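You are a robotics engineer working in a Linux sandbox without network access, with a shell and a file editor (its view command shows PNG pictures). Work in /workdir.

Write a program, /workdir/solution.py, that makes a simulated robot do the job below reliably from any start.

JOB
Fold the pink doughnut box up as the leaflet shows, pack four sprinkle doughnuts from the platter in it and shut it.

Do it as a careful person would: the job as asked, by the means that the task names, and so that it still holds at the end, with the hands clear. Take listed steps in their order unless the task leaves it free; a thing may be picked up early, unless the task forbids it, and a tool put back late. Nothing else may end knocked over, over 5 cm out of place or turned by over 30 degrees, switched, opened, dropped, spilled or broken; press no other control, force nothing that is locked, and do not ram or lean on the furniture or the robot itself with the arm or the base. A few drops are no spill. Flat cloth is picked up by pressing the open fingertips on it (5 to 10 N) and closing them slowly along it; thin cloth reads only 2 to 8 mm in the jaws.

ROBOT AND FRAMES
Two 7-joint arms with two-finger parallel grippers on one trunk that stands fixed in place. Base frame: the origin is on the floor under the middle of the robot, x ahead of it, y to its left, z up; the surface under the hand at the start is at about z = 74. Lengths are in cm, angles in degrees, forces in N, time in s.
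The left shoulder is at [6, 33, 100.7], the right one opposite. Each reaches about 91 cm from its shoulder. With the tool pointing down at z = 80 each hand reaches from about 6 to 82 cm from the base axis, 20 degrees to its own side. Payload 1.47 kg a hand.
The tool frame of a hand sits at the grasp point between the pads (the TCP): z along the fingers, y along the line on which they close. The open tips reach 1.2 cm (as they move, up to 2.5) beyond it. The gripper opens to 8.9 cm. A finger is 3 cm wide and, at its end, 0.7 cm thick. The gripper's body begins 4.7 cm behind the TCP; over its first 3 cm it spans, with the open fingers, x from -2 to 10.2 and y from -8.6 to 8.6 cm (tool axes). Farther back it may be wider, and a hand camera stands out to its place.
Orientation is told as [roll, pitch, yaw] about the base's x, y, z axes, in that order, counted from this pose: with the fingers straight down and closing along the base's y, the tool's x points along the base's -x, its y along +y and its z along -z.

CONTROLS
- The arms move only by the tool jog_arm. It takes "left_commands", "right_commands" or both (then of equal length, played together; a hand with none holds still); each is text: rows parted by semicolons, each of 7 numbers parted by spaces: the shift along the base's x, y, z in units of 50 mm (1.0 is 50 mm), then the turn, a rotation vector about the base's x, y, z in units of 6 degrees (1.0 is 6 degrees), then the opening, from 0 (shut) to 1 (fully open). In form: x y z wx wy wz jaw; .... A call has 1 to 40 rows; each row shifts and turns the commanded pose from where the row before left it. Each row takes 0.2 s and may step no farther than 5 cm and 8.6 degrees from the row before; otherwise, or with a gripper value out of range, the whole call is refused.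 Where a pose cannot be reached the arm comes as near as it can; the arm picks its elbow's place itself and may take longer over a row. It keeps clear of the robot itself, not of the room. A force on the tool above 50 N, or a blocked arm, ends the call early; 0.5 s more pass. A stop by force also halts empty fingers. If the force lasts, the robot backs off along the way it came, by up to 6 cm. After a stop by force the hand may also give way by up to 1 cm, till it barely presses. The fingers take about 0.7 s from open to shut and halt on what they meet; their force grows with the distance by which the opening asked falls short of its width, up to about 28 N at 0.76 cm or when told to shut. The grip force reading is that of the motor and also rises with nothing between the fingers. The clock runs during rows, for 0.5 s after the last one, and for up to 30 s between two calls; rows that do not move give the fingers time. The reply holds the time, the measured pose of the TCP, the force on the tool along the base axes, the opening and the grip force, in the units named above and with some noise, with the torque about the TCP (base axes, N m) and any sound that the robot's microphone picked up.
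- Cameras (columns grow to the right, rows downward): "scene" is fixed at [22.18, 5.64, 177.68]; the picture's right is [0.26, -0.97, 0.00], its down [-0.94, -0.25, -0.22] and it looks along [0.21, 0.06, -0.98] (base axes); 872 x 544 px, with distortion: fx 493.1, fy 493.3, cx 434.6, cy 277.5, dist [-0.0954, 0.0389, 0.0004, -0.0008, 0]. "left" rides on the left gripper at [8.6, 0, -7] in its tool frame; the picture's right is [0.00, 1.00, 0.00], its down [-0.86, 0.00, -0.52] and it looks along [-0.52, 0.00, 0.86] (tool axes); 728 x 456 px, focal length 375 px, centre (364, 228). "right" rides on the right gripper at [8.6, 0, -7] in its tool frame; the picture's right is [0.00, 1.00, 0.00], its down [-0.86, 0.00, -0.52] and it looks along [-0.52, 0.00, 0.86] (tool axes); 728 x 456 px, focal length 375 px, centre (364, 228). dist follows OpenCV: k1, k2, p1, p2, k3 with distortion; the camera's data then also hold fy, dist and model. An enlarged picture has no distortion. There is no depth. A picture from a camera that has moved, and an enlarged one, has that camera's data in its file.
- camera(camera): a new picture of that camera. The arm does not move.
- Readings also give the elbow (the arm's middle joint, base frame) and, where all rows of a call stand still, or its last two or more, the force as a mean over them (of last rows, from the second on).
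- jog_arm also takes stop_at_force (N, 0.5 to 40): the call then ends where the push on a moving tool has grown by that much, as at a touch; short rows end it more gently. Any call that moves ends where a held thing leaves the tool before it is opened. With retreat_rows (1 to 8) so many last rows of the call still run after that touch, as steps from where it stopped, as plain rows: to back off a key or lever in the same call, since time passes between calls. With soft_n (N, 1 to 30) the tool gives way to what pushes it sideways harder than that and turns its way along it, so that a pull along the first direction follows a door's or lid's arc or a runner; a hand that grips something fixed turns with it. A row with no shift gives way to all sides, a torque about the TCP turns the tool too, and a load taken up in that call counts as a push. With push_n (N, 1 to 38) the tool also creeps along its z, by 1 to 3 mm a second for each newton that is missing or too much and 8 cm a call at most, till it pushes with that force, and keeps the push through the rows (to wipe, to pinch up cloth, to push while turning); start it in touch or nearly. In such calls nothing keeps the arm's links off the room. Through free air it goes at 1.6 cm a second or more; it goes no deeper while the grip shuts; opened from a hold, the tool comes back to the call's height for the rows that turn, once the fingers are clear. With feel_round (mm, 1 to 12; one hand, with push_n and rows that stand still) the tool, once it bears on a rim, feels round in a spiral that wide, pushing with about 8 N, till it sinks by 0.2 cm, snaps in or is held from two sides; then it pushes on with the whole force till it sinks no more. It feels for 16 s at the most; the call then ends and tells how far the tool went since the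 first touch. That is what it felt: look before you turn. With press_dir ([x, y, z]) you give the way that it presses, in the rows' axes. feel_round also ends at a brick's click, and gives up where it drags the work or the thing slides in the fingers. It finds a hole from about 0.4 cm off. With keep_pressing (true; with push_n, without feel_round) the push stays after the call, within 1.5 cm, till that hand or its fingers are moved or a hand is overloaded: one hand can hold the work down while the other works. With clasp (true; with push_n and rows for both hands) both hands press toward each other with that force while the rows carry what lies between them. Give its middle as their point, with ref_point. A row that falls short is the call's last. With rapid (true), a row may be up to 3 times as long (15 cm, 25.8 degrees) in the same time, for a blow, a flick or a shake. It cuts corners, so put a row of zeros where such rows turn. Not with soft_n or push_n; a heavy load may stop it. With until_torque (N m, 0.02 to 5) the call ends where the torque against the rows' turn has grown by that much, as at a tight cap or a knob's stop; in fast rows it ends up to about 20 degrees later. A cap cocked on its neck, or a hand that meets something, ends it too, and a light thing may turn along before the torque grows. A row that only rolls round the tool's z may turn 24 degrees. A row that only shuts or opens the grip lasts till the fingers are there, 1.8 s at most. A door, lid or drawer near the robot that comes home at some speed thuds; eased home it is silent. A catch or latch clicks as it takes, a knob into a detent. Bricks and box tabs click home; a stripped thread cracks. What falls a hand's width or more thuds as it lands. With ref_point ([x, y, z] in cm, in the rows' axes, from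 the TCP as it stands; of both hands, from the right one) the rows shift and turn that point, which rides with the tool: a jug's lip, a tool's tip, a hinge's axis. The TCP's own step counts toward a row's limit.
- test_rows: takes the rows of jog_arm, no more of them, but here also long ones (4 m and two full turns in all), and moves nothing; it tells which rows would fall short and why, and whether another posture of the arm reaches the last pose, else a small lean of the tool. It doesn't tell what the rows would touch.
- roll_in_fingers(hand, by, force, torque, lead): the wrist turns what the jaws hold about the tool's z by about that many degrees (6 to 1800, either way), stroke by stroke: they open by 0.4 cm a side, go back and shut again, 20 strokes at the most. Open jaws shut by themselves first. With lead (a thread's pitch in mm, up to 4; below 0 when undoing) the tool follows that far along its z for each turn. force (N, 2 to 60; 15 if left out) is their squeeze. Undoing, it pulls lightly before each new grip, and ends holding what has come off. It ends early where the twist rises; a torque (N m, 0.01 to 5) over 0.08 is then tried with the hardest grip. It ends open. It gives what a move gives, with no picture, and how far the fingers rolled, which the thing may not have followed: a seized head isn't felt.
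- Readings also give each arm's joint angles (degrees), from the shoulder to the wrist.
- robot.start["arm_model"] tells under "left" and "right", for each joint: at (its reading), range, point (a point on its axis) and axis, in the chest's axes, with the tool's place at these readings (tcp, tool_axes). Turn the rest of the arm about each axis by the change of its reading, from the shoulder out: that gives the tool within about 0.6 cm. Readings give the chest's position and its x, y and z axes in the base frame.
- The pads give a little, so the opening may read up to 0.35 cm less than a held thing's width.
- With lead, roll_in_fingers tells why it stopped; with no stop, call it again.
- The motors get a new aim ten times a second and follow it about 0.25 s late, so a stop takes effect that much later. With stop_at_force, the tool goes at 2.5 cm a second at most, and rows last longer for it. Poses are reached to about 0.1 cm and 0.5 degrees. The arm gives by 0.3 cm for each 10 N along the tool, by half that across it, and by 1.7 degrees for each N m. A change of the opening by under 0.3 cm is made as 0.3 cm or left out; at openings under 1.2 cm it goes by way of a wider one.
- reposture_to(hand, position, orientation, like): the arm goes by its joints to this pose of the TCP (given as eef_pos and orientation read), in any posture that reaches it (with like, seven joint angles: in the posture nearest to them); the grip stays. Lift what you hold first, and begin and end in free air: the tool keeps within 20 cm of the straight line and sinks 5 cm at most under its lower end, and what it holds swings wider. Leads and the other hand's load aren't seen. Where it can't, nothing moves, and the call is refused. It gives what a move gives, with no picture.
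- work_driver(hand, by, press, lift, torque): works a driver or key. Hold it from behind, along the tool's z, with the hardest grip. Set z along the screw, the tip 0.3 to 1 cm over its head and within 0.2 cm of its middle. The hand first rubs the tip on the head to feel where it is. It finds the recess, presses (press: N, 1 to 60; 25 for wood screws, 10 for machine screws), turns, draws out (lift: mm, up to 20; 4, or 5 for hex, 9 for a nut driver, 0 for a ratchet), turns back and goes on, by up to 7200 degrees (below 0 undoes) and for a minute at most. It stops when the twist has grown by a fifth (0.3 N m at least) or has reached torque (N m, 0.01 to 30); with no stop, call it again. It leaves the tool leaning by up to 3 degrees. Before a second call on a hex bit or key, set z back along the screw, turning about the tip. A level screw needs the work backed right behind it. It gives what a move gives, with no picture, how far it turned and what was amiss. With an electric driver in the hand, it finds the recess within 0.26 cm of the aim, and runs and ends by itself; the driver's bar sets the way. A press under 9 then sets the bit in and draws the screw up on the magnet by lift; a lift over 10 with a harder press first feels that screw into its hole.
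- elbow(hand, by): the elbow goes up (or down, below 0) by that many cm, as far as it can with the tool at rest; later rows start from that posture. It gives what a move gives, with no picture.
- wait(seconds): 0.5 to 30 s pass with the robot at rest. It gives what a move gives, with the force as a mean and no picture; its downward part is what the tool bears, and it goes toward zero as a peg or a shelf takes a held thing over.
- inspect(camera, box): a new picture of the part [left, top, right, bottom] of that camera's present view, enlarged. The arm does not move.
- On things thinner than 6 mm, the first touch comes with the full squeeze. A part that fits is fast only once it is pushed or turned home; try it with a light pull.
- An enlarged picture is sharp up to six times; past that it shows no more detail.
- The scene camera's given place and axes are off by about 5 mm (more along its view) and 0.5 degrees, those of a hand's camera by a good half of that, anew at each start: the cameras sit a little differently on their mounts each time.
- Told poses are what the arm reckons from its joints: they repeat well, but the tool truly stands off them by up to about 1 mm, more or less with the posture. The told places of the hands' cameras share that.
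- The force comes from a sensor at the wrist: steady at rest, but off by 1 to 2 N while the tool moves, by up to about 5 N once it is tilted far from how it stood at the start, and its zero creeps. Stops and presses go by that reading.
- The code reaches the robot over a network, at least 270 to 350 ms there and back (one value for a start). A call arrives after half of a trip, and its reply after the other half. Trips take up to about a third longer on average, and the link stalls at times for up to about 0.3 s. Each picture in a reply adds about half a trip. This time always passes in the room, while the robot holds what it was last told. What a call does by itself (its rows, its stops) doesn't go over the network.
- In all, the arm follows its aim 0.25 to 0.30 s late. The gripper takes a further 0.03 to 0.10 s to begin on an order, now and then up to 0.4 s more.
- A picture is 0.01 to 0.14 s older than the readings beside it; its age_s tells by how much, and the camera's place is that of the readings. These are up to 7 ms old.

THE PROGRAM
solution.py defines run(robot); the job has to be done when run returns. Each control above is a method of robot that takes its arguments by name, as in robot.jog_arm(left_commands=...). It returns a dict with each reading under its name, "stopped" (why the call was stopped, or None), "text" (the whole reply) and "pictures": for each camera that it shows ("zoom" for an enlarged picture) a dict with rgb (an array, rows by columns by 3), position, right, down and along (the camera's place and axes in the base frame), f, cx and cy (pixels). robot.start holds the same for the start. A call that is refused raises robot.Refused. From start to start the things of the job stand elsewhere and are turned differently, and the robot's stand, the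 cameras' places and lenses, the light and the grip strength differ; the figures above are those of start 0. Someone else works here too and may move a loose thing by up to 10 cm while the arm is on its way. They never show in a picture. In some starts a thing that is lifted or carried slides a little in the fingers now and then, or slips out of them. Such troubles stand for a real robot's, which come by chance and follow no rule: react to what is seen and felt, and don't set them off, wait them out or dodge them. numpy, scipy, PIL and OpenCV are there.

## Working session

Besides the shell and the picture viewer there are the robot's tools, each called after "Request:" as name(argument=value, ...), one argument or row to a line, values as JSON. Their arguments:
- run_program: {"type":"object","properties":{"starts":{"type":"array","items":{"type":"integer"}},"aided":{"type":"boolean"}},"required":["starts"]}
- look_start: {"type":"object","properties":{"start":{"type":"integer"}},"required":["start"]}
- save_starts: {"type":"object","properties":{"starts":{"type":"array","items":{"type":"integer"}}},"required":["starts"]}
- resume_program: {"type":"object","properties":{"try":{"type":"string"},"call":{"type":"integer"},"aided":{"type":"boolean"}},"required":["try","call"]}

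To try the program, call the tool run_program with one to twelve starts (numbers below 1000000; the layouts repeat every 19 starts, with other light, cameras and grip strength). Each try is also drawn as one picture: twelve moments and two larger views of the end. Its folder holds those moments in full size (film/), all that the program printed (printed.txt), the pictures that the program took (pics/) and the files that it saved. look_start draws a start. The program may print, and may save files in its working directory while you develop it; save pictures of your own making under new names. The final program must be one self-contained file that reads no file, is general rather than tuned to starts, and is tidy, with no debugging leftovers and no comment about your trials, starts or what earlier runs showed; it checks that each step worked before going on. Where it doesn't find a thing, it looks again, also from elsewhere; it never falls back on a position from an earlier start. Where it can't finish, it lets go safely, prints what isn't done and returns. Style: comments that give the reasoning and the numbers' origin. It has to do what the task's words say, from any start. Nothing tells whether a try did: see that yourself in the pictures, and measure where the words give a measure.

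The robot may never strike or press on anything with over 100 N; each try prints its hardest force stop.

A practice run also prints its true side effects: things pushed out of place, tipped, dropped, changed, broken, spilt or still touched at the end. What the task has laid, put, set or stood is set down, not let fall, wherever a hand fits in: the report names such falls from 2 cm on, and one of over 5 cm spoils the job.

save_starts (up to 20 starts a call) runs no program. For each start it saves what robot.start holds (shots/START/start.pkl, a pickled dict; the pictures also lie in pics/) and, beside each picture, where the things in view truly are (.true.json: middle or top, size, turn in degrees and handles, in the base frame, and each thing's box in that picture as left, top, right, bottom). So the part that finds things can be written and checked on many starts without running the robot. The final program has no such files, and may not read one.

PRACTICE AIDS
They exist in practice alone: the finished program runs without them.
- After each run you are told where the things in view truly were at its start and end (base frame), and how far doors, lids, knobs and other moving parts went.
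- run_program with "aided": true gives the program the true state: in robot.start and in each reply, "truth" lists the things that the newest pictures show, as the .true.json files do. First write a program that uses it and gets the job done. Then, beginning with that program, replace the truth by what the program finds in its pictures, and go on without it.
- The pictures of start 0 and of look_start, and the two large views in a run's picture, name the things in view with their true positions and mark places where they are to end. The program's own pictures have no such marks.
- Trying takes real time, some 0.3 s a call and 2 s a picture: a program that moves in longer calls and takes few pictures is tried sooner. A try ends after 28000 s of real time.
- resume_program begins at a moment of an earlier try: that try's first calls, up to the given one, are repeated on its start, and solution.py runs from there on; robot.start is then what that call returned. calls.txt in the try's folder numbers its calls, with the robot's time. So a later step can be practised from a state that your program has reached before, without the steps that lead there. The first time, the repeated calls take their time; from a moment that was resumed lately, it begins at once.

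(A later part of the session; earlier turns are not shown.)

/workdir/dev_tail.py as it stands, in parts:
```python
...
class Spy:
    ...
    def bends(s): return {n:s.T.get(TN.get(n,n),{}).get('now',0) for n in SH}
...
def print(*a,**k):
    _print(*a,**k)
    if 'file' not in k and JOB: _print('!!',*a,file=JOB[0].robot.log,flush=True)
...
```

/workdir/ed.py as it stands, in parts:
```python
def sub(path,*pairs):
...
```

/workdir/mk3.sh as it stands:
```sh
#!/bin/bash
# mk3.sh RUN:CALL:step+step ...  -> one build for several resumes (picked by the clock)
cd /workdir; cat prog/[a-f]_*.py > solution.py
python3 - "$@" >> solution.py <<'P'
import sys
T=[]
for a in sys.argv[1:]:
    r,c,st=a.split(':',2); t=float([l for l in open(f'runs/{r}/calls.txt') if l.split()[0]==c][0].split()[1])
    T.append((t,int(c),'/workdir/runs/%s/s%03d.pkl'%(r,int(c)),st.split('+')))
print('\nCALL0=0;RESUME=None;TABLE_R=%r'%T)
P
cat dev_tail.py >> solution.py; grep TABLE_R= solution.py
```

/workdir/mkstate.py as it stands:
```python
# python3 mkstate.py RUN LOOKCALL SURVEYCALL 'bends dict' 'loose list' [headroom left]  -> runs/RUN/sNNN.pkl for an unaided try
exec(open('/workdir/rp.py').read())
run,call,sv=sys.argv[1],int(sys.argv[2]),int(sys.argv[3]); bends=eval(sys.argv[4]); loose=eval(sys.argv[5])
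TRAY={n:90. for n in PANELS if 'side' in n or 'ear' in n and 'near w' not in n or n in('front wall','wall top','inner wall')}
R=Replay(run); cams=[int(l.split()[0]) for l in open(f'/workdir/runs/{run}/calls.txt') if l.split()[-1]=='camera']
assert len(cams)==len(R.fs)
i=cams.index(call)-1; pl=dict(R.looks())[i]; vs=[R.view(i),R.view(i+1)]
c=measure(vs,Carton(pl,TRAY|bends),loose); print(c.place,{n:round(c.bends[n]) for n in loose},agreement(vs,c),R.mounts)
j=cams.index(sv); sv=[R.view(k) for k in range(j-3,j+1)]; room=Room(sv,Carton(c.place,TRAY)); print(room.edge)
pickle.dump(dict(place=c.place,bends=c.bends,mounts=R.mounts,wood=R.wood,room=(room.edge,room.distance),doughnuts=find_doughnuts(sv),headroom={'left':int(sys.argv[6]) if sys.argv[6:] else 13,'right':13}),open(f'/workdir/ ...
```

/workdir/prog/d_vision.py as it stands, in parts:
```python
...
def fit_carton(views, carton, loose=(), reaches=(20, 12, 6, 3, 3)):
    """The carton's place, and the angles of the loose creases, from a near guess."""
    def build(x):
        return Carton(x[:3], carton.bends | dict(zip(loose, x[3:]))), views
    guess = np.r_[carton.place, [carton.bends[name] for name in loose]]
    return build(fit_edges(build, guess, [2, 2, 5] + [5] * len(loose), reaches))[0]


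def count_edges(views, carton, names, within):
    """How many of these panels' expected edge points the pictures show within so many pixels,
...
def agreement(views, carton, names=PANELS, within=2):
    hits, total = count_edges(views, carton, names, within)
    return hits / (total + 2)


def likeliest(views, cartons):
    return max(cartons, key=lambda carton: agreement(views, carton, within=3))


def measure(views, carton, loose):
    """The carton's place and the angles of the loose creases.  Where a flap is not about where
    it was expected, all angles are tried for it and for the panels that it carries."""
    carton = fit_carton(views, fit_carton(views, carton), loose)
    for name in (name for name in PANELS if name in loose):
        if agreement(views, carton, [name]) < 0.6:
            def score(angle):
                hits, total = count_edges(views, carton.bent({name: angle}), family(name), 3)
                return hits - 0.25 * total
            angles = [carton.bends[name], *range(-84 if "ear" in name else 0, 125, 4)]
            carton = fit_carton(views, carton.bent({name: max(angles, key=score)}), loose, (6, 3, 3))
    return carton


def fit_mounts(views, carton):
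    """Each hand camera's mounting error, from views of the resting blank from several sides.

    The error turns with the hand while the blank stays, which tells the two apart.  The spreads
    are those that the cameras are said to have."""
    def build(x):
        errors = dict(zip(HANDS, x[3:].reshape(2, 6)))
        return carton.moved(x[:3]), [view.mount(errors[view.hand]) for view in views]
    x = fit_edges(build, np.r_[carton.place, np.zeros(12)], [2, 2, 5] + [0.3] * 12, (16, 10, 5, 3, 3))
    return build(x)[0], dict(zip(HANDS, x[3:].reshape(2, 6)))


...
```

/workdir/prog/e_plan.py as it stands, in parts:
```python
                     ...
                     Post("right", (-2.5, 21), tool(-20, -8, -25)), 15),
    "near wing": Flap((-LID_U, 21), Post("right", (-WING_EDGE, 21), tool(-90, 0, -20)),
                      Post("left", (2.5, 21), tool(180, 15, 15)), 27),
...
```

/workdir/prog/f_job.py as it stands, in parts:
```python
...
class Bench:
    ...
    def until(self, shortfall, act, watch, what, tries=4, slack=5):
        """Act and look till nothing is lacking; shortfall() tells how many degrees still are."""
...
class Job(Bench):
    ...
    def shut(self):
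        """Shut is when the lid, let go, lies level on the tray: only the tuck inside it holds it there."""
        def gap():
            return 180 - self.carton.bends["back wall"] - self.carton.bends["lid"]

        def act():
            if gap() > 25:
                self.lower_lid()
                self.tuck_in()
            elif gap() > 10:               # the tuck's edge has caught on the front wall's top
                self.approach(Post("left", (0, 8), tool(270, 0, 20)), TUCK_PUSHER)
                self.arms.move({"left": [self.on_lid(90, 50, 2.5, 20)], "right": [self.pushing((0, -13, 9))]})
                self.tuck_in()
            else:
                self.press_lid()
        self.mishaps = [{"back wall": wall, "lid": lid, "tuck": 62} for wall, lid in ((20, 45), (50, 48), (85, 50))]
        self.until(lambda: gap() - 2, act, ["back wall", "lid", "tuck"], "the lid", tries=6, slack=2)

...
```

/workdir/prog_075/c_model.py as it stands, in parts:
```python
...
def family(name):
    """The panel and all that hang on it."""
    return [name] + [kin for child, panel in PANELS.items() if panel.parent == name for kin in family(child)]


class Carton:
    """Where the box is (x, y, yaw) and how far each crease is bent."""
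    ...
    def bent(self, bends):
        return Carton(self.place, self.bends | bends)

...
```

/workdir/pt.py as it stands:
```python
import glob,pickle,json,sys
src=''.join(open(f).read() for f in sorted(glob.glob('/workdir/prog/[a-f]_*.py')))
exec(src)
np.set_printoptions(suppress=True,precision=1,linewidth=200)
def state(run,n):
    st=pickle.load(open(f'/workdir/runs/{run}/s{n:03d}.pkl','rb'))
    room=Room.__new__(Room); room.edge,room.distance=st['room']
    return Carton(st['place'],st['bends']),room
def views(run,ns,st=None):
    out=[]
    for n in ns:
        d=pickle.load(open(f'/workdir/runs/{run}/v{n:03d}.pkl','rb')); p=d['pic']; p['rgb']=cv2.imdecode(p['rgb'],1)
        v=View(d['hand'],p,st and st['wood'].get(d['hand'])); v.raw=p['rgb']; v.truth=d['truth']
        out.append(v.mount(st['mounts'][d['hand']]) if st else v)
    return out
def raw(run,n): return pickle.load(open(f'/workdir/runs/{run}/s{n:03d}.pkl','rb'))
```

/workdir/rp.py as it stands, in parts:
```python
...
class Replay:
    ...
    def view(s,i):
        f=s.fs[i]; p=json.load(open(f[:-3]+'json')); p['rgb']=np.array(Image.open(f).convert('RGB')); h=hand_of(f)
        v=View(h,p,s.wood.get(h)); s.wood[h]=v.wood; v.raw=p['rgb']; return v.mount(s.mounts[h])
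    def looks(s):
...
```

View /tmp/m.png

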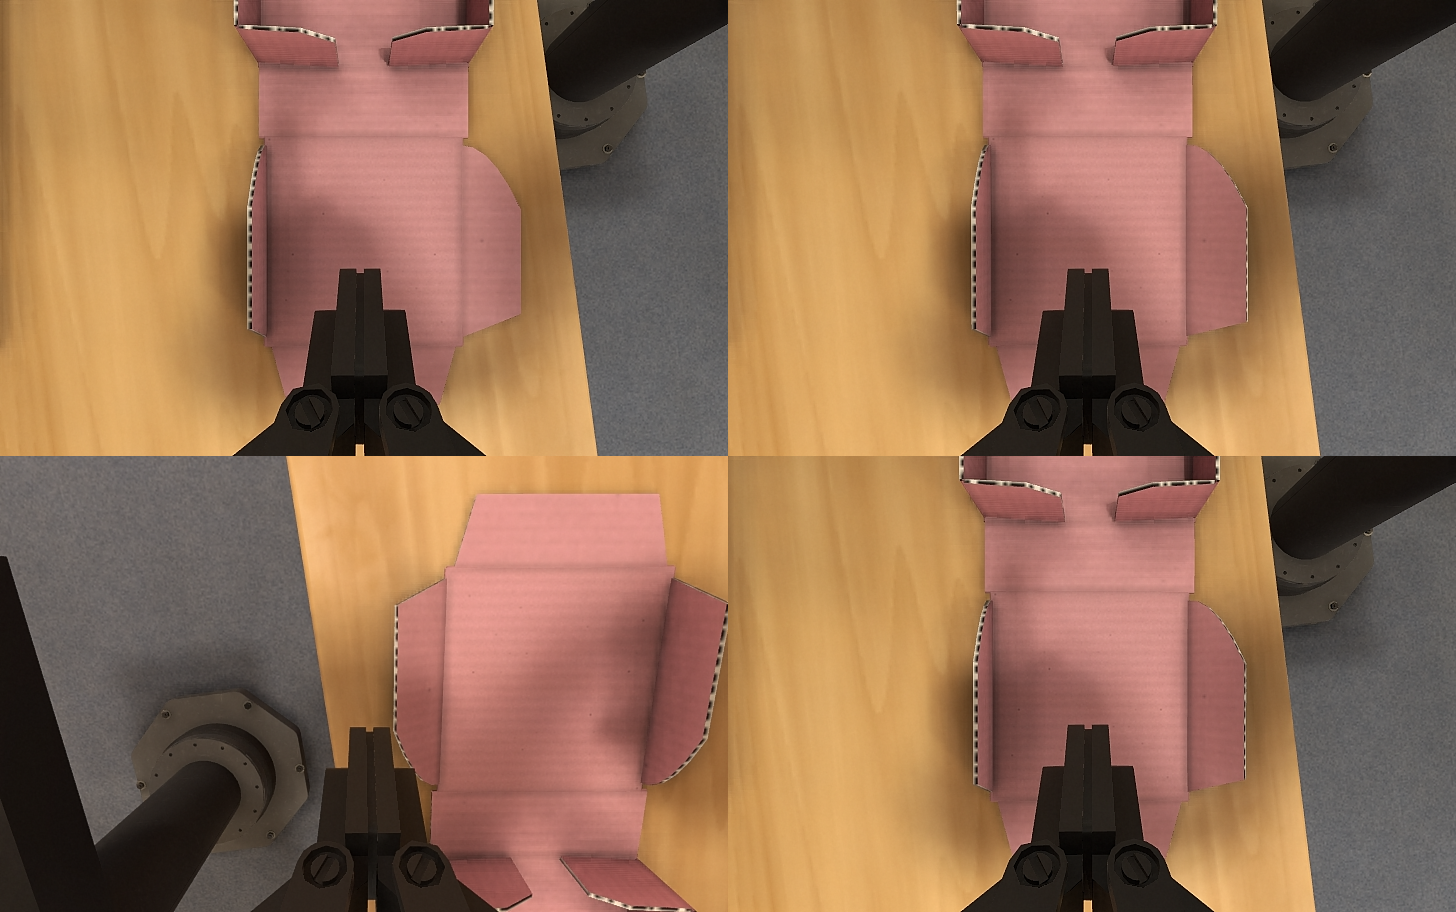

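```bash
cd /workdir && cat > /tmp/t4.py <<'P'
exec(open('/workdir/rp.py').read())
run='076_start20011'; R=Replay(run); st=raw(run,255)
cams=[int(l.split()[0]) for l in open(f'/workdir/runs/{run}/calls.txt') if l.split()[-1]=='camera']
c=Carton(st['place'],st['bends']).bent({'near wing':92})
for call in (274,301,328,355):
    i=cams.index(call)-1; vs=[R.view(i),R.view(i+1)]
    c=measure(vs,c,['near wing']); print(call,c.place,c.bends['near wing'],agreement(vs,c,['near wing']))
    print([(a,*map(int,count_edges(vs,c.bent({'near wing':a}),['near wing'],3))) for a in range(0,64,4)])
    print([(a,*map(int,count_edges(vs,c.bent({'near wing':a}),['near wing'],1.5))) for a in range(0,64,4)])
P
python3 /tmp/t4.py; ./mk3.sh "076_start20011:255:fold_flap('near wing',171,88)"
```

```text
274 [52.4 11.2 -7.4] 4.93397847171965 0.8108108108108109
[(0, 30, 35), (4, 31, 35), (8, 31, 35), (12, 32, 35), (16, 31, 35), (20, 46, 56), (24, 46, 58), (28, 42, 45), (32, 39, 39), (36, 37, 37), (40, 37, 37), (44, 35, 35), (48, 25, 44), (52, 22, 44), (56, 21, 44), (60, 21, 44)]
[(0, 16, 35), (4, 27, 35), (8, 24, 35), (12, 14, 35), (16, 12, 35), (20, 16, 56), (24, 19, 58), (28, 23, 45), (32, 26, 39), (36, 36, 37), (40, 36, 37), (44, 13, 35), (48, 17, 44), (52, 14, 44), (56, 13, 44), (60, 12, 44)]
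301 [52.4 11.2 -7.2] -4.1423734606536495 0.7567567567567568
[(0, 30, 35), (4, 16, 35), (8, 15, 35), (12, 13, 35), (16, 13, 35), (20, 16, 56), (24, 17, 58), (28, 19, 60), (32, 20, 39), (36, 21, 37), (40, 33, 37), (44, 35, 35), (48, 44, 44), (52, 30, 44), (56, 23, 44), (60, 21, 44)]
[(0, 12, 35), (4, 8, 35), (8, 8, 35), (12, 7, 35), (16, 8, 35), (20, 9, 56), (24, 11, 58), (28, 15, 60), (32, 16, 39), (36, 16, 37), (40, 18, 37), (44, 32, 35), (48, 41, 44), (52, 22, 44), (56, 18, 44), (60, 18, 44)]
328 [52.3 11.2 -7. ] -6.3800249317861715 0.7567567567567568
[(0, 21, 35), (4, 16, 35), (8, 11, 35), (12, 11, 35), (16, 11, 35), (20, 13, 56), (24, 15, 58), (28, 17, 45), (32, 18, 39), (36, 18, 37), (40, 22, 37), (44, 35, 35), (48, 44, 44), (52, 39, 44), (56, 24, 44), (60, 22, 44)]
[(0, 9, 35), (4, 8, 35), (8, 6, 35), (12, 7, 35), (16, 8, 35), (20, 7, 56), (24, 9, 58), (28, 12, 45), (32, 14, 39), (36, 15, 37), (40, 16, 37), (44, 24, 35), (48, 44, 44), (52, 24, 44), (56, 18, 44), (60, 18, 44)]
355 [52.3 11.2 -6.9] -5.671479471649074 0.7567567567567568
[(0, 27, 35), (4, 16, 35), (8, 12, 35), (12, 11, 35), (16, 11, 35), (20, 13, 56), (24, 15, 58), (28, 17, 60), (32, 18, 39), (36, 18, 37), (40, 25, 37), (44, 35, 35), (48, 44, 44), (52, 34, 44), (56, 24, 44), (60, 22, 44)]
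[(0, 10, 35), (4, 8, 35), (8, 6, 35), (12, 7, 35), (16, 7, 35), (20, 8, 56), (24, 10, 58), (28, 13, 60), (32, 14, 39), (36, 16, 37), (40, 16, 37), (44, 29, 35), (48, 44, 44), (52, 23, 44), (56, 18, 44), (60, 18, 44)]
CALL0=0;RESUME=None;TABLE_R=[(657.2, 255, '/workdir/runs/076_start20011/s255.pkl', ["fold_flap('near wing',171,88)"])]
```

Request:
resume_program(
  try="076_start20011",
  call=255,
  aided=true,
)

```text
start 20011: the program ran to its end; ended at 749 s after 33 calls; force stops 0; side effects: none; picture: runs/077_start20011/film.png
truly, at the start (base frame, cm): pink doughnut box middle [66.8, 22.6, 74.1], turned -8.0 degrees; sprinkle doughnut middle [64.6, -19.9, 75.7], turned 90.0 degrees; pink doughnut box inside top [66.8, 22.7, 74.3], turned -8.0 degrees; sprinkle doughnut middle [63.6, -30.9, 75.7], turned 20.0 degrees; sprinkle doughnut middle [69.5, -25.9, 75.7], turned 160.0 degrees; sprinkle doughnut middle [58.6, -24.8, 75.7], turned -50.0 degrees; pink doughnut box left front ear middle [55.2, 13.3, 74.1], turned to -0.0 degrees (shut 90.0, open 0.0); pink doughnut box inner wall middle [64.5, 6.2, 74.1], turned to 0.0 degrees (shut 90.0, open 0.0); pink doughnut box wall top middle [64.9, 9.1, 74.1], turned to -0.0 degrees (shut 90.0, open 0.0); pink doughnut box left side middle [56.6, 24.0, 74.1], turned to -0.0 degrees (shut 90.0, open 0.0); pink doughnut box front wall middle [65.3, 11.9, 74.1], turned to -0.0 degrees (shut 90.0, open 0.0); platter middle [64.1, -25.3, 74.9], turned -50.0 degrees; pink doughnut box left back ear middle [58.1, 34.5, 74.1], turned to 0.0 degrees (shut 90.0, open 0.0); pink doughnut box right front ear middle [75.4, 10.5, 74.1], turned to -0.0 degrees (shut 90.0, open 0.0); pink doughnut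 box right side middle [76.9, 21.1, 74.1], turned to -0.0 degrees (shut 90.0, open 0.0); pink doughnut box back wall middle [68.2, 33.2, 74.1], turned to -0.0 degrees (shut 90.0, open 0.0)
truly, at the end (base frame, cm): pink doughnut box middle [52.5, 11.4, 74.2], turned -8.0 degrees; sprinkle doughnut middle [64.6, -19.9, 75.7], turned 90.0 degrees; pink doughnut box inside top [52.5, 11.5, 74.3], turned -8.0 degrees; sprinkle doughnut middle [63.6, -30.9, 75.7], turned 20.0 degrees; sprinkle doughnut middle [69.5, -25.9, 75.7], turned 160.0 degrees; pink doughnut box wall top middle [51.4, 3.6, 79.3], turned to 88.9 degrees (shut 90.0, open 0.0); pink doughnut box inner wall middle [51.5, 4.0, 76.7], turned to 90.3 degrees (shut 90.0, open 0.0); pink doughnut box front wall middle [51.4, 3.3, 76.7], turned to 89.4 degrees (shut 90.0, open 0.0); pink doughnut box left lid wing middle [48.3, 33.4, 76.1], turned to 92.0 degrees (shut 90.0, open 0.0); pink doughnut box right lid wing middle [62.4, 31.5, 76.1], turned to 91.9 degrees (shut 90.0, open 0.0); pink doughnut box lid middle [55.3, 32.1, 74.1], turned to 0.0 degrees (shut 90.0, open 0.0); pink doughnut box right side middle [60.1, 10.3, 76.7], turned to 90.1 degrees (shut 90.0, open 0.0); pink doughnut box left side middle [44.9, 12.4, 76.7], turned to 89.9 degrees (shut 90.0, open 0.0); pink doughnut box lid flap middle [56.6, 41.7, 74.2], turned to 0.1 degrees (shut 90.0, open 0.0); pink doughnut box back wall middle [53.9, 22.0, 74.2], turned to -0.0 degrees (shut 90.0, open 0.0); pink doughnut box left back ear middle [48.8, 19.9, 76.7], turned to 87.2 degrees (shut 90.0, open 0.0)
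truly, parts that move: pink doughnut box left front ear turns from 90 (shut) to 0 (open) degrees: -0 at the start, -78.7 to 90.4 on the way, 89.6 at the end; pink doughnut box inner wall turns from 90 (shut) to 0 (open) degrees: 0 at the start, 0 to 108.8 on the way, 90.3 at the end; pink doughnut box wall top turns from 90 (shut) to 0 (open) degrees: -0 at the start, -0 to 98.3 on the way, 88.9 at the end; pink doughnut box left side turns from 90 (shut) to 0 (open) degrees: -0 at the start, -0 to 161.2 on the way, 89.9 at the end; pink doughnut box front wall turns from 90 (shut) to 0 (open) degrees: -0 at the start, -0.1 to 90.5 on the way, 89.4 at the end; pink doughnut box left back ear turns from 90 (shut) to 0 (open) degrees: 0 at the start, -78.6 to 87.5 on the way, 87.2 at the end; pink doughnut box right front ear turns from 90 (shut) to 0 (open) degrees: -0 at the start, -78.9 to 90.3 on the way, 89.6 at the end; pink doughnut box right side turns from 90 (shut) to 0 (open) degrees: -0 at the start, -0 to 161.6 on the way, 90.1 at the end
calls 288 real 109 {'NS': 90, 'FS': 90, 'NFE': 90, 'FFE': 90, 'NBE': 87, 'FBE': 87, 'NW': 92, 'FWi': 92, 'TU': 0, 'FW': 89, 'WT': 89, 'IW': 90, 'BW': 0, 'LID': 0}
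```

```bash
cd /workdir && cut -c1-260 runs/077_start20011/log.txt; for r in runs/070_start*; do echo -n "$(basename $r) "; grep -E '^== ' $r/log.txt | grep -oE '(NW|FWi|TU|NS|FS|FW|BW) -?[0-9]+/-?[0-9]+' | grep -E 'NW|FWi' | tr '\n' ' '; echo; done
```

```text
256 travel<approach<begin_flap l[ 0.1 22 15 ] F[-1 -0 0] w0.0 r[-12.3 -8  15 ] F[-0 -0 0] w0.0 NS90 FS90 NFE90 FFE90 FWi92 FW89 WT89 IW90 box(52.4, 11.3, -8.0, 0) 
257 travel<approach<begin_flap l[ 2.6 21 13 ] F[-1 -0 -0] w0.0 r[-12.3 21  13 ] F[-0 -0 0] w0.0 NBE87 FBE87 
258 view<make_sure<approach  
259 view<make_sure<approach  
260 lower<begin_flap<fold_flap l[ 1.2 20.6 1.7] F[-1 -0 0] w0.0 r[-13  22.2  1 ] F[-0 -0 0] w0.0  
261 touch<touch_down<begin_flap r[-13  22.2  0.5] F[0 0 1] w0.0  stopped in row 5 (right hand): the force on the tool changed by as much as was asked; the commanded pose now l
J 262 l[-21  36  20 102   0  59 -12][ 27  39 121] r[ 67  63 -11  60  26  41 -37][ 18  -7 110]
262 hold<begin_flap<fold_flap l[ 1.1 20.5 0.6] F[ 1 0 26] w0.0  
263 press_edge<feel_edge<lift (lF[ 1 0 26]) r[-11.98 22.16  0.46] F[-9 2 2] w0.0  
264 lift_by<lift<begin_flap (lF[ 3 -1 25]) r[-11.73 22.15  1.4 ] F[-14  0 -1] w0.0 NW13 
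265 back_down<lift<begin_flap (lF[ 2 -0 25]) r[-12.9 22.2  0.7] F[-0 0 0] w0.0 NW0 
266 press_edge<lift<begin_flap (lF[ 3 -1 24]) r[-11.84 22.19  0.47] F[-16  1  3] w0.0  
267 lift_by<lift<begin_flap (lF[ 4 -1 24]) r[-11.27 22.16  2.18] F[-14  1  1] w0.0 NW24 box(52.6, 11.2, -7.0, 0) 
268 carry<fold_flap<<module> (lF[ 4 0 24]) r[-4.3 22  0.8] F[-1 -2 4] w0.0 NW28 
269 leave<fold_flap<<module> (lF[ 4 0 25]) r[-12  22.2  4.2] F[-0 -0 0] w0.0  
270 rise<part<look l[ 1.1 20.5 13.1] F[-1 -0 -0] w0.0 r[-12  22.1 13 ] F[-0 -0 0] w0.0  
271 travel<part<look l[ 1.2 22 13 ] F[-1 -0 -0] w0.0 r[-12  -8  13.1] F[-0 -0 0] w0.0  
272 travel<raise_cameras<views_from l[ 0 22.5 15.4] F[-1 -0 0] w0.0 r[ 0.1 -6.5 15.5] F[-1 0 0] w0.0  
273 view<views_from<look  
274 view<views_from<look  
== 274 look [52.4 11.2 -7.4] err[-0.1  0.  -0.4] NW 26/28 ag0.81
275 travel<approach<begin_flap l[ 0.1 22.1 14.9] F[-1 -0 -0] w0.0 r[-12.2 -8  15 ] F[-0 -0 0] w0.0  
276 travel<approach<begin_flap l[ 2.6 21.1 13 ] F[-1 0 -0] w0.0 r[-12.2 21  13 ] F[0 0 0] w0.0  
277 view<make_sure<approach  
278 view<make_sure<approach  
279 lower<take_hold<begin_flap l[ 1.2 20.7 1.7] F[-1 -0 -0] w0.0  
J 280 l[-22  37  22 101  -1  60 -12][ 27  39 121] r[ 65  50 -12  62  22  52 -34][ 18 -10 116]
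280 hold<take_hold<begin_flap l[ 1.2 20.7 0.6] F[-1 -1 24] w0.0  
281 begin_flap<fold_flap<<module> (lF[-1 -1 24]) r[-13  22.1  1.1] F[-0 -0 0] w0.0  
282 carry<fold_flap<<module> (lF[ 1 -0 24]) r[-4.3 22  1.2] F[ 0 -0 6] w0.0 NW172 box(52.5, 11.3, -8.0, 0) 
283 leave<fold_flap<<module> (lF[ 1 -0 24]) r[-12.1 22.2  4.2] F[-0 -0 0] w0.0 NW92 
284 rise<part<look l[ 1.3 20.9 13.1] F[-1 0 -0] w0.0 r[-12  22.1 13 ] F[-0 -0 0] w0.0  
285 travel<part<look l[ 1.3 22 13.1] F[-1 -0 0] w0.0 r[-12 -8 13] F[-0 -0 0] w0.0  
286 travel<raise_cameras<views_from l[ 0.1 22.6 15.4] F[-1 0 -0] w0.0 r[ 0.1 -6.6 15.5] F[-0 0 0] w0.0  
287 view<views_from<look  
288 view<views_from<look  
== 288 look [52.4 11.4 -7.8] err[-0.1 -0.   0.2] NW 92/92 ag0.80
!! calls 288 real 109 {'NS': 90, 'FS': 90, 'NFE': 90, 'FFE': 90, 'NBE': 87, 'FBE': 87, 'NW': 92, 'FWi': 92, 'TU': 0, 'FW': 89, 'WT': 89, 'IW': 90, 'BW': 0, 'LID': 0}
070_start22 FWi 92/92 NW 92/92 
070_start28 FWi 92/92 NW 92/92 
070_start38 FWi 92/92 NW 92/92 
070_start40 FWi 92/92 NW 92/92 
070_start42 FWi 92/92 NW 35/35 NW 92/92 
070_start46 FWi 92/92 NW 92/92 
070_start48 FWi 92/92 NW 93/92 
070_start49 FWi 92/92 NW 92/92 
070_start50 FWi 92/92 NW 93/92 
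070_start51 FWi 93/92 NW 92/92 
070_start53 
070_start6 FWi 92/92 NW 92/92 
```

```bash
cd /workdir
cat > ev.py <<'P'
exec(open('/workdir/rp.py').read())
import re,time
SH={'near side':'NS','far side':'FS','near front ear':'NFE','far front ear':'FFE','near back ear':'NBE','far back ear':'FBE','near wing':'NW','far wing':'FWi','tuck':'TU','front wall':'FW','wall top':'WT','inner wall':'IW','back wall':'BW','lid':'LID'}
LONG={v:k for k,v in SH.items()}
def cases(runs):
    for run in runs:
        for l in open(f'/workdir/runs/{run}/log.txt'):
            m=re.match(r'== (\d+) look',l)
            if m:
                n=int(m[1]); st=raw(run,n)
                tr={LONG[a]:float(c) for a,b,c in re.findall(r'([A-Za-z]+) (-?\d+)/(-?\d+)',l)}
                yield run,n,st,tr
RUNS=[r.split('/')[-1] for r in sorted(glob.glob('/workdir/runs/070_*'))]
P
cat > /tmp/t5.py <<'P'
exec(open('/workdir/ev.py').read())
import collections
D=collections.defaultdict(list); t=0;k=0
for run,n,st,tr in cases(RUNS):
    if not tr: continue
    vs=views(run,[n-1,n],st); c=Carton(st['place'],st['bends'])
    for name in tr:
        t0=time.time(); h,tot=count_edges(vs,c,[name],1.5); t+=time.time()-t0;k+=1
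        D[name,int(round(tr[name]/30)*30)].append((h/(tot+2),agreement(vs,c,[name]),tot,c.bends[name]-tr[name]))
for key,v in sorted(D.items()):
    v=np.array(v); print(key,len(v),'tight min %.2f med %.2f | 2px min %.2f med %.2f | n %d | err %.0f..%.0f'%(v[:,0].min(),np.median(v[:,0]),v[:,1].min(),np.median(v[:,1]),np.median(v[:,2]),v[:,3].min(),v[:,3].max()))
print(t/k)
P
python3 /tmp/t5.py
```

```text
('back wall', 0) 22 tight min 0.81 med 0.93 | 2px min 0.88 med 0.93 | n 28 | err 14..35
('back wall', 90) 12 tight min 0.92 med 0.98 | 2px min 0.95 med 0.98 | n 82 | err -3..-1
('far back ear', -30) 11 tight min 0.64 med 0.91 | 2px min 0.81 med 0.95 | n 41 | err 0..1
('far back ear', 90) 37 tight min 0.53 med 0.79 | 2px min 0.61 med 0.87 | n 51 | err -0..1
('far front ear', -30) 22 tight min 0.89 med 0.93 | 2px min 0.89 med 0.93 | n 26 | err 0..1
('far front ear', 90) 26 tight min 0.72 med 0.88 | 2px min 0.84 med 0.91 | n 30 | err -2..0
('far side', 60) 13 tight min 0.92 med 0.95 | 2px min 0.94 med 0.95 | n 35 | err -1..-0
('far side', 90) 35 tight min 0.80 med 0.95 | 2px min 0.93 med 0.95 | n 44 | err -1..0
('far wing', 90) 11 tight min 0.89 med 0.91 | 2px min 0.91 med 0.94 | n 33 | err -0..1
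('front wall', 90) 11 tight min 0.75 med 0.91 | 2px min 0.79 med 0.92 | n 25 | err -1..1
('lid', 0) 22 tight min 0.20 med 0.50 | 2px min 0.20 med 0.63 | n 6 | err -14..-0
('lid', 90) 12 tight min 0.00 med 0.00 | 2px min 0.00 med 0.00 | n 2 | err -4..0
('near back ear', -30) 11 tight min 0.72 med 0.80 | 2px min 0.88 med 0.95 | n 36 | err -0..1
('near back ear', 90) 37 tight min 0.43 med 0.65 | 2px min 0.50 med 0.77 | n 51 | err -0..2
('near front ear', -30) 22 tight min 0.89 med 0.93 | 2px min 0.90 med 0.93 | n 26 | err -0..1
('near front ear', 90) 26 tight min 0.36 med 0.58 | 2px min 0.47 med 0.60 | n 30 | err -1..2
('near side', 60) 8 tight min 0.92 med 0.95 | 2px min 0.92 med 0.95 | n 35 | err -1..0
('near side', 90) 40 tight min 0.84 med 0.94 | 2px min 0.91 med 0.95 | n 44 | err -1..0
('near wing', 30) 1 tight min 0.95 med 0.95 | 2px min 0.95 med 0.95 | n 37 | err -0..-0
('near wing', 90) 11 tight min 0.91 med 0.94 | 2px min 0.94 med 0.94 | n 33 | err -0..1
('tuck', 60) 33 tight min 0.53 med 0.89 | 2px min 0.53 med 0.89 | n 21 | err -1..3
('tuck', 90) 12 tight min 0.00 med 0.85 | 2px min 0.00 med 0.85 | n 14 | err -30..0
0.004125617564409629
```

```bash
cd /workdir && cat > /tmp/t6.py <<'P'
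exec(open('/workdir/ev.py').read())
def measure2(views, carton, loose):
    carton = fit_carton(views, fit_carton(views, carton), loose)
    for name in (name for name in PANELS if name in loose):
        def score(option, within=1.5):
            hits, total = count_edges(views, option, family(name), within)
            return hits - 0.25 * total
        if agreement(views, carton, [name], within=1.5) < 0.85:
            options = [carton.bent({name: angle}) for angle in range(-84 if "ear" in name else 0, 125, 2)]
            best = [max(options, key=lambda option: score(option, within)) for within in (1.5, 3)]
            carton = max([carton] + [fit_carton(views, option, loose, (6, 3, 3)) for option in best], key=score)
    return carton
import collections
part=int(sys.argv[1]); bad=collections.Counter(); N=collections.Counter(); T=collections.Counter()
extra=[('076_start20011',274,38),('076_start20011',301,47),('076_start20011',328,47),('076_start20011',355,47)]
def test(tag,vs,c,tr,starts):
    for g in starts:
        for f in (measure,measure2):
            t0=time.time(); m=f(vs,c.bent(g),list(tr)); T[f.__name__]+=time.time()-t0
            err={SH[k]:round(m.bends[k]-tr[k]) for k in tr if abs(m.bends[k]-tr[k])>5}
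            N[f.__name__]+=1
            if err: bad[f.__name__]+=1; print(tag,f.__name__,'from',{SH[k]:v for k,v in g.items()},'true',{SH[k]:round(tr[k]) for k in tr if SH[k] in err},'err',err,flush=True)
if part==0:
    R=Replay('076_start20011'); st=raw('076_start20011',255); cams=[int(l.split()[0]) for l in open(f'/workdir/runs/076_start20011/calls.txt') if l.split()[-1]=='camera']
    for run,call,a in extra:
        i=cams.index(call)-1; test(call,[R.view(i),R.view(i+1)],Carton(st['place'],st['bends']),{'near wing':a},[{'near wing':x} for x in (0,92)])
for run,n,st,tr in cases(RUNS[part::2]+(['077_start20011'] if part else [])):
    c=Carton(st['place'],st['bends']); vs=views(run,[n-1,n],st); tag=run[4:]+':%d'%n
    if not tr and c.bends['far side']==0: test(tag,vs,c,{'far side':0,'far back ear':0,'far front ear':0},[{'far side':90,'far back ear':-35,'far front ear':-35}])
    elif not tr and c.bends['far wing']==0:
        for k,a in (('far wing',92),('near wing',92),('tuck',56)): test(tag,vs,c,{k:0},[{k:a}])
    elif len(tr)==1: k=next(iter(tr)); test(tag,vs,c,tr,[{k:a} for a in (0,56 if k=='tuck' else 92)])
    elif 'lid' in tr: test(tag,vs,c,{k:c.bends[k] for k in tr if k!='tuck' or tr['lid']<50}|{} if tr['lid']<50 else tr|{'tuck':c.bends['tuck']},[{}])
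    elif tr: test(tag,vs,c,tr,[{},{k:91 for k in tr}])
print(N,bad,T)
P
(python3 /tmp/t6.py 0 > /tmp/o0.txt 2>&1 & python3 /tmp/t6.py 1 > /tmp/o1.txt 2>&1; wait); cat /tmp/o0.txt /tmp/o1.txt | cut -c1-200 | head -70
```

```text
274 measure from {'NW': 0} true {'NW': 38} err {'NW': -34}
274 measure from {'NW': 92} true {'NW': 38} err {'NW': -33}
301 measure from {'NW': 0} true {'NW': 47} err {'NW': -51}
328 measure from {'NW': 0} true {'NW': 47} err {'NW': -53}
355 measure from {'NW': 0} true {'NW': 47} err {'NW': -53}
start22:86 measure2 from {'NS': 91, 'NBE': 91, 'NFE': 91} true {'NS': 89, 'NBE': -40, 'NFE': -40} err {'NS': -141, 'NBE': -44, 'NFE': -22}
start38:100 measure2 from {'NS': 91, 'NBE': 91, 'NFE': 91} true {'NS': 89, 'NFE': -40} err {'NS': -143, 'NFE': 153}
start42:270 measure from {'NW': 0} true {'NW': 35} err {'NW': -28}
start42:436 measure2 from {} true {'TU': 87} err {'TU': -25}
start48:86 measure2 from {'NS': 91, 'NBE': 91, 'NFE': 91} true {'NS': 89, 'NBE': -40, 'NFE': -40} err {'NS': -144, 'NBE': -45, 'NFE': 58}
start50:85 measure2 from {'NS': 91, 'NBE': 91, 'NFE': 91} true {'NS': 89, 'NBE': -40, 'NFE': -40} err {'NS': -143, 'NBE': -45, 'NFE': -22}
Counter({'measure': 139, 'measure2': 139}) Counter({'measure': 6, 'measure2': 5}) Counter({'measure2': 242.61015009880066, 'measure': 65.71448254585266})
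start28:86 measure2 from {'NS': 91, 'NBE': 91, 'NFE': 91} true {'NS': 89, 'NBE': -40, 'NFE': -40} err {'NS': -144, 'NBE': -44, 'NFE': -22}
start49:86 measure2 from {'NS': 91, 'NBE': 91, 'NFE': 91} true {'NS': 89, 'NBE': -40, 'NFE': -40} err {'NS': -141, 'NBE': -44, 'NFE': -22}
start51:113 measure2 from {'NS': 91, 'NBE': 91, 'NFE': 91} true {'NS': 89, 'NBE': -40, 'NFE': -40} err {'NS': -144, 'NBE': 72, 'NFE': -7}
start51:437 measure2 from {} true {'TU': 87} err {'TU': -24}
start6:73 measure2 from {'NS': 91, 'NBE': 91, 'NFE': 91} true {'NS': 89, 'NBE': -40, 'NFE': -40} err {'NS': -144, 'NBE': -44, 'NFE': -20}
start20011:274 measure from {'NW': 0} true {'NW': 28} err {'NW': -12}
start20011:274 measure2 from {'NW': 0} true {'NW': 28} err {'NW': -12}
Counter({'measure': 159, 'measure2': 159}) Counter({'measure2': 6, 'measure': 1}) Counter({'measure2': 276.8667166233063, 'measure': 77.7476224899292})
```

```bash
cd /workdir && sed -i 's/-84 if "ear" in name else 0, 125, 2/-84 if name.endswith("ear") else 0, 125, 2/' /tmp/t6.py && grep -n '"ear"\|" in name' prog/*.py; cat > /tmp/t7.py <<'P'
exec(open('/tmp/t6.py').read().split('import collections')[0])
runs=[r.split('/')[-1] for r in sorted(glob.glob('/workdir/runs/07[56]_*')) if '20011' not in r][int(sys.argv[1])::2]
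mis=[{}]+[{"back wall": wall, "lid": lid, "tuck": 62} for wall, lid in ((20, 45), (50, 48), (85, 50))]
for run in runs:
    R=Replay(run); i,pl=R.looks()[-1]; vs=[R.view(i),R.view(i+1)]; out=[]
    for f in (measure,measure2):
        t0=time.time(); c=likeliest(vs,[f(vs,Carton(pl,SHUT|m),['back wall','lid','tuck']) for m in mis])
        out.append('BW%.1f L%.1f T%.0f gap %.1f ag%.2f %.0fs'%(c.bends['back wall'],c.bends['lid'],c.bends['tuck'],180-c.bends['back wall']-c.bends['lid'],agreement(vs,c),time.time()-t0))
    print(run[9:],' | '.join(out),flush=True)
P
(python3 /tmp/t7.py 0 > /tmp/o0.txt 2>&1 & python3 /tmp/t7.py 1 > /tmp/o1.txt 2>&1; wait); cat /tmp/o0.txt /tmp/o1.txt | cut -c1-200
```

```text
prog/d_vision.py:152:            angles = [carton.bends[name], *range(-84 if "ear" in name else 0, 125, 4)]
100 BW87.4 L91.8 T63 gap 0.8 ag0.96 4s | BW87.4 L91.9 T63 gap 0.8 ag0.96 11s
102 BW86.6 L92.4 T87 gap 1.0 ag0.79 4s | BW89.9 L89.2 T63 gap 1.0 ag0.90 14s
104 BW88.0 L90.0 T64 gap 2.0 ag0.90 4s | BW88.1 L91.4 T62 gap 0.6 ag0.94 10s
110 BW89.6 L89.3 T63 gap 1.2 ag0.89 4s | BW89.6 L89.3 T63 gap 1.2 ag0.89 14s
96 BW88.8 L90.8 T60 gap 0.4 ag0.89 4s | BW88.8 L89.8 T62 gap 1.4 ag0.89 14s
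98 BW86.7 L91.6 T62 gap 1.6 ag0.94 3s | BW86.7 L91.6 T63 gap 1.7 ag0.94 9s
1007 BW89.4 L89.2 T63 gap 1.4 ag0.85 4s | BW89.4 L89.3 T63 gap 1.3 ag0.85 14s
107 BW89.4 L88.1 T66 gap 2.6 ag0.79 4s | BW89.4 L88.2 T65 gap 2.4 ag0.81 13s
109 BW87.0 L92.6 T64 gap 0.4 ag0.96 4s | BW87.2 L91.8 T64 gap 1.0 ag0.96 11s
112 BW87.7 L91.6 T62 gap 0.7 ag0.94 4s | BW87.7 L90.1 T65 gap 2.1 ag0.91 11s
345678 BW88.5 L90.3 T64 gap 1.1 ag0.93 4s | BW88.5 L89.1 T66 gap 2.4 ag0.87 12s
912345 BW88.9 L90.2 T62 gap 1.0 ag0.91 4s | BW89.0 L89.5 T63 gap 1.5 ag0.91 14s
101 BW86.6 L92.8 T62 gap 0.5 ag0.96 4s | BW86.6 L92.8 T62 gap 0.5 ag0.96 10s
103 BW86.1 L91.5 T60 gap 2.4 ag0.85 3s | BW86.1 L91.5 T60 gap 2.4 ag0.85 13s
105 BW88.8 L90.1 T64 gap 1.1 ag0.87 4s | BW88.8 L90.4 T63 gap 0.8 ag0.89 12s
95 BW88.8 L90.2 T62 gap 1.0 ag0.92 4s | BW88.8 L90.2 T62 gap 1.0 ag0.92 11s
97 BW88.9 L90.0 T62 gap 1.1 ag0.93 4s | BW88.9 L90.0 T62 gap 1.1 ag0.93 14s
99 BW87.1 L92.1 T61 gap 0.8 ag0.97 4s | BW87.1 L92.1 T61 gap 0.8 ag0.97 11s
106 BW88.0 L91.2 T62 gap 0.7 ag0.93 3s | BW88.2 L90.9 T62 gap 0.9 ag0.94 11s
108 BW86.3 L92.0 T63 gap 1.7 ag0.96 3s | BW86.3 L92.0 T63 gap 1.7 ag0.96 11s
111 BW88.0 L90.2 T64 gap 1.8 ag0.93 4s | BW88.0 L91.4 T61 gap 0.5 ag0.93 11s
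113 BW88.6 L90.5 T62 gap 0.9 ag0.91 4s | BW88.6 L90.5 T62 gap 0.9 ag0.91 12s
777777 BW88.4 L89.8 T63 gap 1.8 ag0.91 4s | BW88.4 L91.0 T61 gap 0.6 ag0.92 13s
```

```bash
cd /workdir && (python3 /tmp/t6.py 0 > /tmp/o2.txt 2>&1 & python3 /tmp/t6.py 1 > /tmp/o3.txt 2>&1; wait); cat /tmp/o2.txt /tmp/o3.txt | grep -v ' measure from' | cut -c1-200 | head -40
```

```text
start42:436 measure2 from {} true {'TU': 87} err {'TU': -25}
Counter({'measure': 139, 'measure2': 139}) Counter({'measure': 6, 'measure2': 1}) Counter({'measure2': 231.317316532135, 'measure': 65.35077333450317})
start51:437 measure2 from {} true {'TU': 87} err {'TU': -24}
start20011:274 measure2 from {'NW': 0} true {'NW': 28} err {'NW': -12}
Counter({'measure': 159, 'measure2': 159}) Counter({'measure2': 2, 'measure': 1}) Counter({'measure2': 263.7573082447052, 'measure': 77.03280282020569})
```

```bash
cd /workdir && python3 - <<'P'
from ed import sub
sub('prog/d_vision.py',
('def measure(views, carton, loose):','def fit_mounts('),
'''def measure(views, carton, loose):
    """The carton's place and the angles of the loose creases.

    From above, a flap at 40 degrees has its long edge just where a flat one has it.  So unless
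    nearly all of a flap's edges fit closely, every angle is tried for it and for what it carries."""
    carton = fit_carton(views, fit_carton(views, carton), loose)
    for name in (name for name in PANELS if name in loose):
        def score(option, within=1.5):
            hits, total = count_edges(views, option, family(name), within)
            return hits - 0.25 * total
        if agreement(views, carton, [name], within=1.5) < 0.85:
            options = [carton.bent({name: angle}) for angle in range(-84 if name.endswith("ear") else 0, 125, 2)]
            best = [max(options, key=lambda option: score(option, within)) for within in (1.5, 3)]
            carton = max([carton] + [fit_carton(views, option, loose, (6, 3, 3)) for option in best], key=score)
    return carton


''')
sub('prog/f_job.py',
'''        """Shut is when the lid, let go, lies level on the tray: only the tuck inside it holds it there."""
''','''        """Shut is when the lid, let go, lies level on the tray: only the tuck inside it holds it there.
        Few of its edges show then, and the fit reads a gap of up to 3 degrees where there is none."""
''',
'self.until(lambda: gap() - 2, act,','self.until(lambda: gap() - 3, act,')
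P
for r in runs/070_start{22,28,38,40,42,46,48,49,50,51,6}; do echo -n "$(basename $r) "; grep -B1 -E 'carry<fold_flap.* NW' $r/log.txt | head -2 | sed -E 's/<[a-z_<>]+//; s/ w0.0//; s/box\(.*//' | tr '\n' ' '; echo; done; echo; for r in runs/070_start{22,28,38,40,42,46,48,49,50,51,6}; do echo -n "$(basename $r) "; grep -B1 -E 'carry<fold_flap.* FWi' $r/log.txt | head -2 | sed -E 's/<[a-z_<>]+//; s/ w0.0//; s/box\(.*//' | tr '\n' ' '; echo; done
```

```text
070_start22 219 lift_by (lF[ 5 -0 24]) r[-11.35 22.18  2.22] F[-13  1  1] NW24  220 carry (lF[ 5 -0 24]) r[-4.5 22.1 1.2] F[-2 -3 8] NW172  
070_start28 234 lift_by (lF[ 6 -1 23]) r[-11.38 22.22  2.23] F[-14  1  1] NW24  235 carry (lF[ 6 -1 23]) r[-4.6 22.2 1.2] F[-4 -2 8] NW172  
070_start38 248 lift_by (lF[ 5 -0 24]) r[-11.33 22.18  2.24] F[-13  2  1] NW25  249 carry (lF[ 5 0 24]) r[-4.5 22.2 1.1] F[-2 -3 8] NW172  
070_start40 218 lift_by (lF[ 6 -1 22]) r[-11.52 22.17  2.19] F[-15  1  1] NW25  219 carry (lF[ 6 -1 22]) r[-4.6 22.1 1.1] F[-2 -2 7] NW172  
070_start42 263 lift_by (lF[ 5 -0 24]) r[-11.4  22.18  2.26] F[-14  2  2] NW25  264 carry (lF[ 5 1 25]) r[-4.5 22.1 0.9] F[-0 -1 3] NW35  
070_start46 250 lift_by (lF[ 7 -1 22]) r[-11.29 22.19  2.19] F[-15  2  2] NW24  251 carry (lF[ 7 -1 22]) r[-4.4 22.1 1.1] F[-3 -3 8] NW172  
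070_start48 219 lift_by (lF[ 5 1 23]) r[-11.38 22.22  2.32] F[-12  3  1] NW26  220 carry (lF[ 4 1 23]) r[-4.6 22.1 1.2] F[-3 -3 8] NW172  
070_start49 236 lift_by (lF[ 5 -0 23]) r[-11.29 22.16  2.41] F[-13  2  1] NW27  237 carry (lF[ 5 0 23]) r[-4.6 22.2 1.2] F[-2 -1 6] NW172  
070_start50 233 lift_by (lF[ 6 0 21]) r[-11.22 22.13  2.14] F[-15  0 -0] NW22  234 carry (lF[ 6 1 22]) r[-4.4 22.1 1.2] F[-3 -3 8] NW172  
070_start51 278 lift_by (lF[ 7 0 20]) r[-11.19 22.07  2.18] F[-12  3  0] NW24  279 carry (lF[ 7 -1 20]) r[-4.3 22  1.1] F[-2 -2 7] NW172  
070_start6 236 lift_by (lF[ 6 -1 23]) r[-11.39 22.24  2.27] F[-12  2  2] NW25  237 carry (lF[ 6 -1 23]) r[-4.7 22.2 1.2] F[-2 -3 8] NW172  

070_start22 200 lift_by l[11.42 19.66 2.12] F[13 0 1] (rF[-3 0 26]) FWi24  201 carry l[ 4.3 19.7 1.1] F[ 1 -1 7] (rF[-3 1 25]) FWi172  
070_start28 215 lift_by l[11.25 19.64 1.98] F[13 -1 1] (rF[-4 1 25]) FWi23  216 carry l[ 4.1 19.6 1 ] F[-1 -2 8] (rF[-3 1 24]) FWi172  
070_start38 229 lift_by l[11.35 19.71 2.02] F[13 -0 -0] (rF[-4 -1 25]) FWi24  230 carry l[ 4.2 19.7 1 ] F[-0 1 6] (rF[-3 -0 25]) FWi172  
070_start40 199 lift_by l[11.34 19.65 2.03] F[13 -0 1] (rF[-4 1 25]) FWi23  200 carry l[ 4.2 19.7 1 ] F[-1 0 8] (rF[-4 1 24]) FWi172  
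070_start42 244 lift_by l[11.4 19.72 2.06] F[14 -0 1] (rF[-5 0 25]) FWi23  245 carry l[ 4.3 19.7 1.1] F[0 0 7] (rF[-4 1 25]) FWi172  
070_start46 231 lift_by l[11.33 19.63 2.01] F[13 0 0] (rF[-4 1 25]) FWi23  232 carry l[ 4.3 19.6 1.1] F[ 0 -0 7] (rF[-4 1 24]) FWi172  
070_start48 200 lift_by l[11.44 19.74 2.08] F[13 0 0] (rF[-4 1 27]) FWi24  201 carry l[ 4.3 19.8 1.1] F[-1 1 9] (rF[-3 2 26]) FWi172  
070_start49 217 lift_by l[11.24 19.66 2.03] F[12 1 1] (rF[-3 2 27]) FWi24  218 carry l[ 4.2 19.7 1.1] F[-0 1 7] (rF[-3 2 26]) FWi172  
070_start50 214 lift_by l[11.37 19.71 2.06] F[13 -0 0] (rF[-4 0 24]) FWi24  215 carry l[ 4.3 19.8 1.1] F[1 0 7] (rF[-4 1 24]) FWi172  
070_start51 259 lift_by l[11.47 19.72 2.02] F[13 0 0] (rF[-2 1 26]) FWi24  260 carry l[ 4.3 19.7 1.1] F[ 1 -1 7] (rF[-2 2 25]) FWi172  
070_start6 217 lift_by l[11.31 19.7  2.12] F[14 -0 1] (rF[-4 0 25]) FWi24  218 carry l[ 4.1 19.6 1.1] F[ 1 -0 6] (rF[-3 0 24]) FWi172  
```

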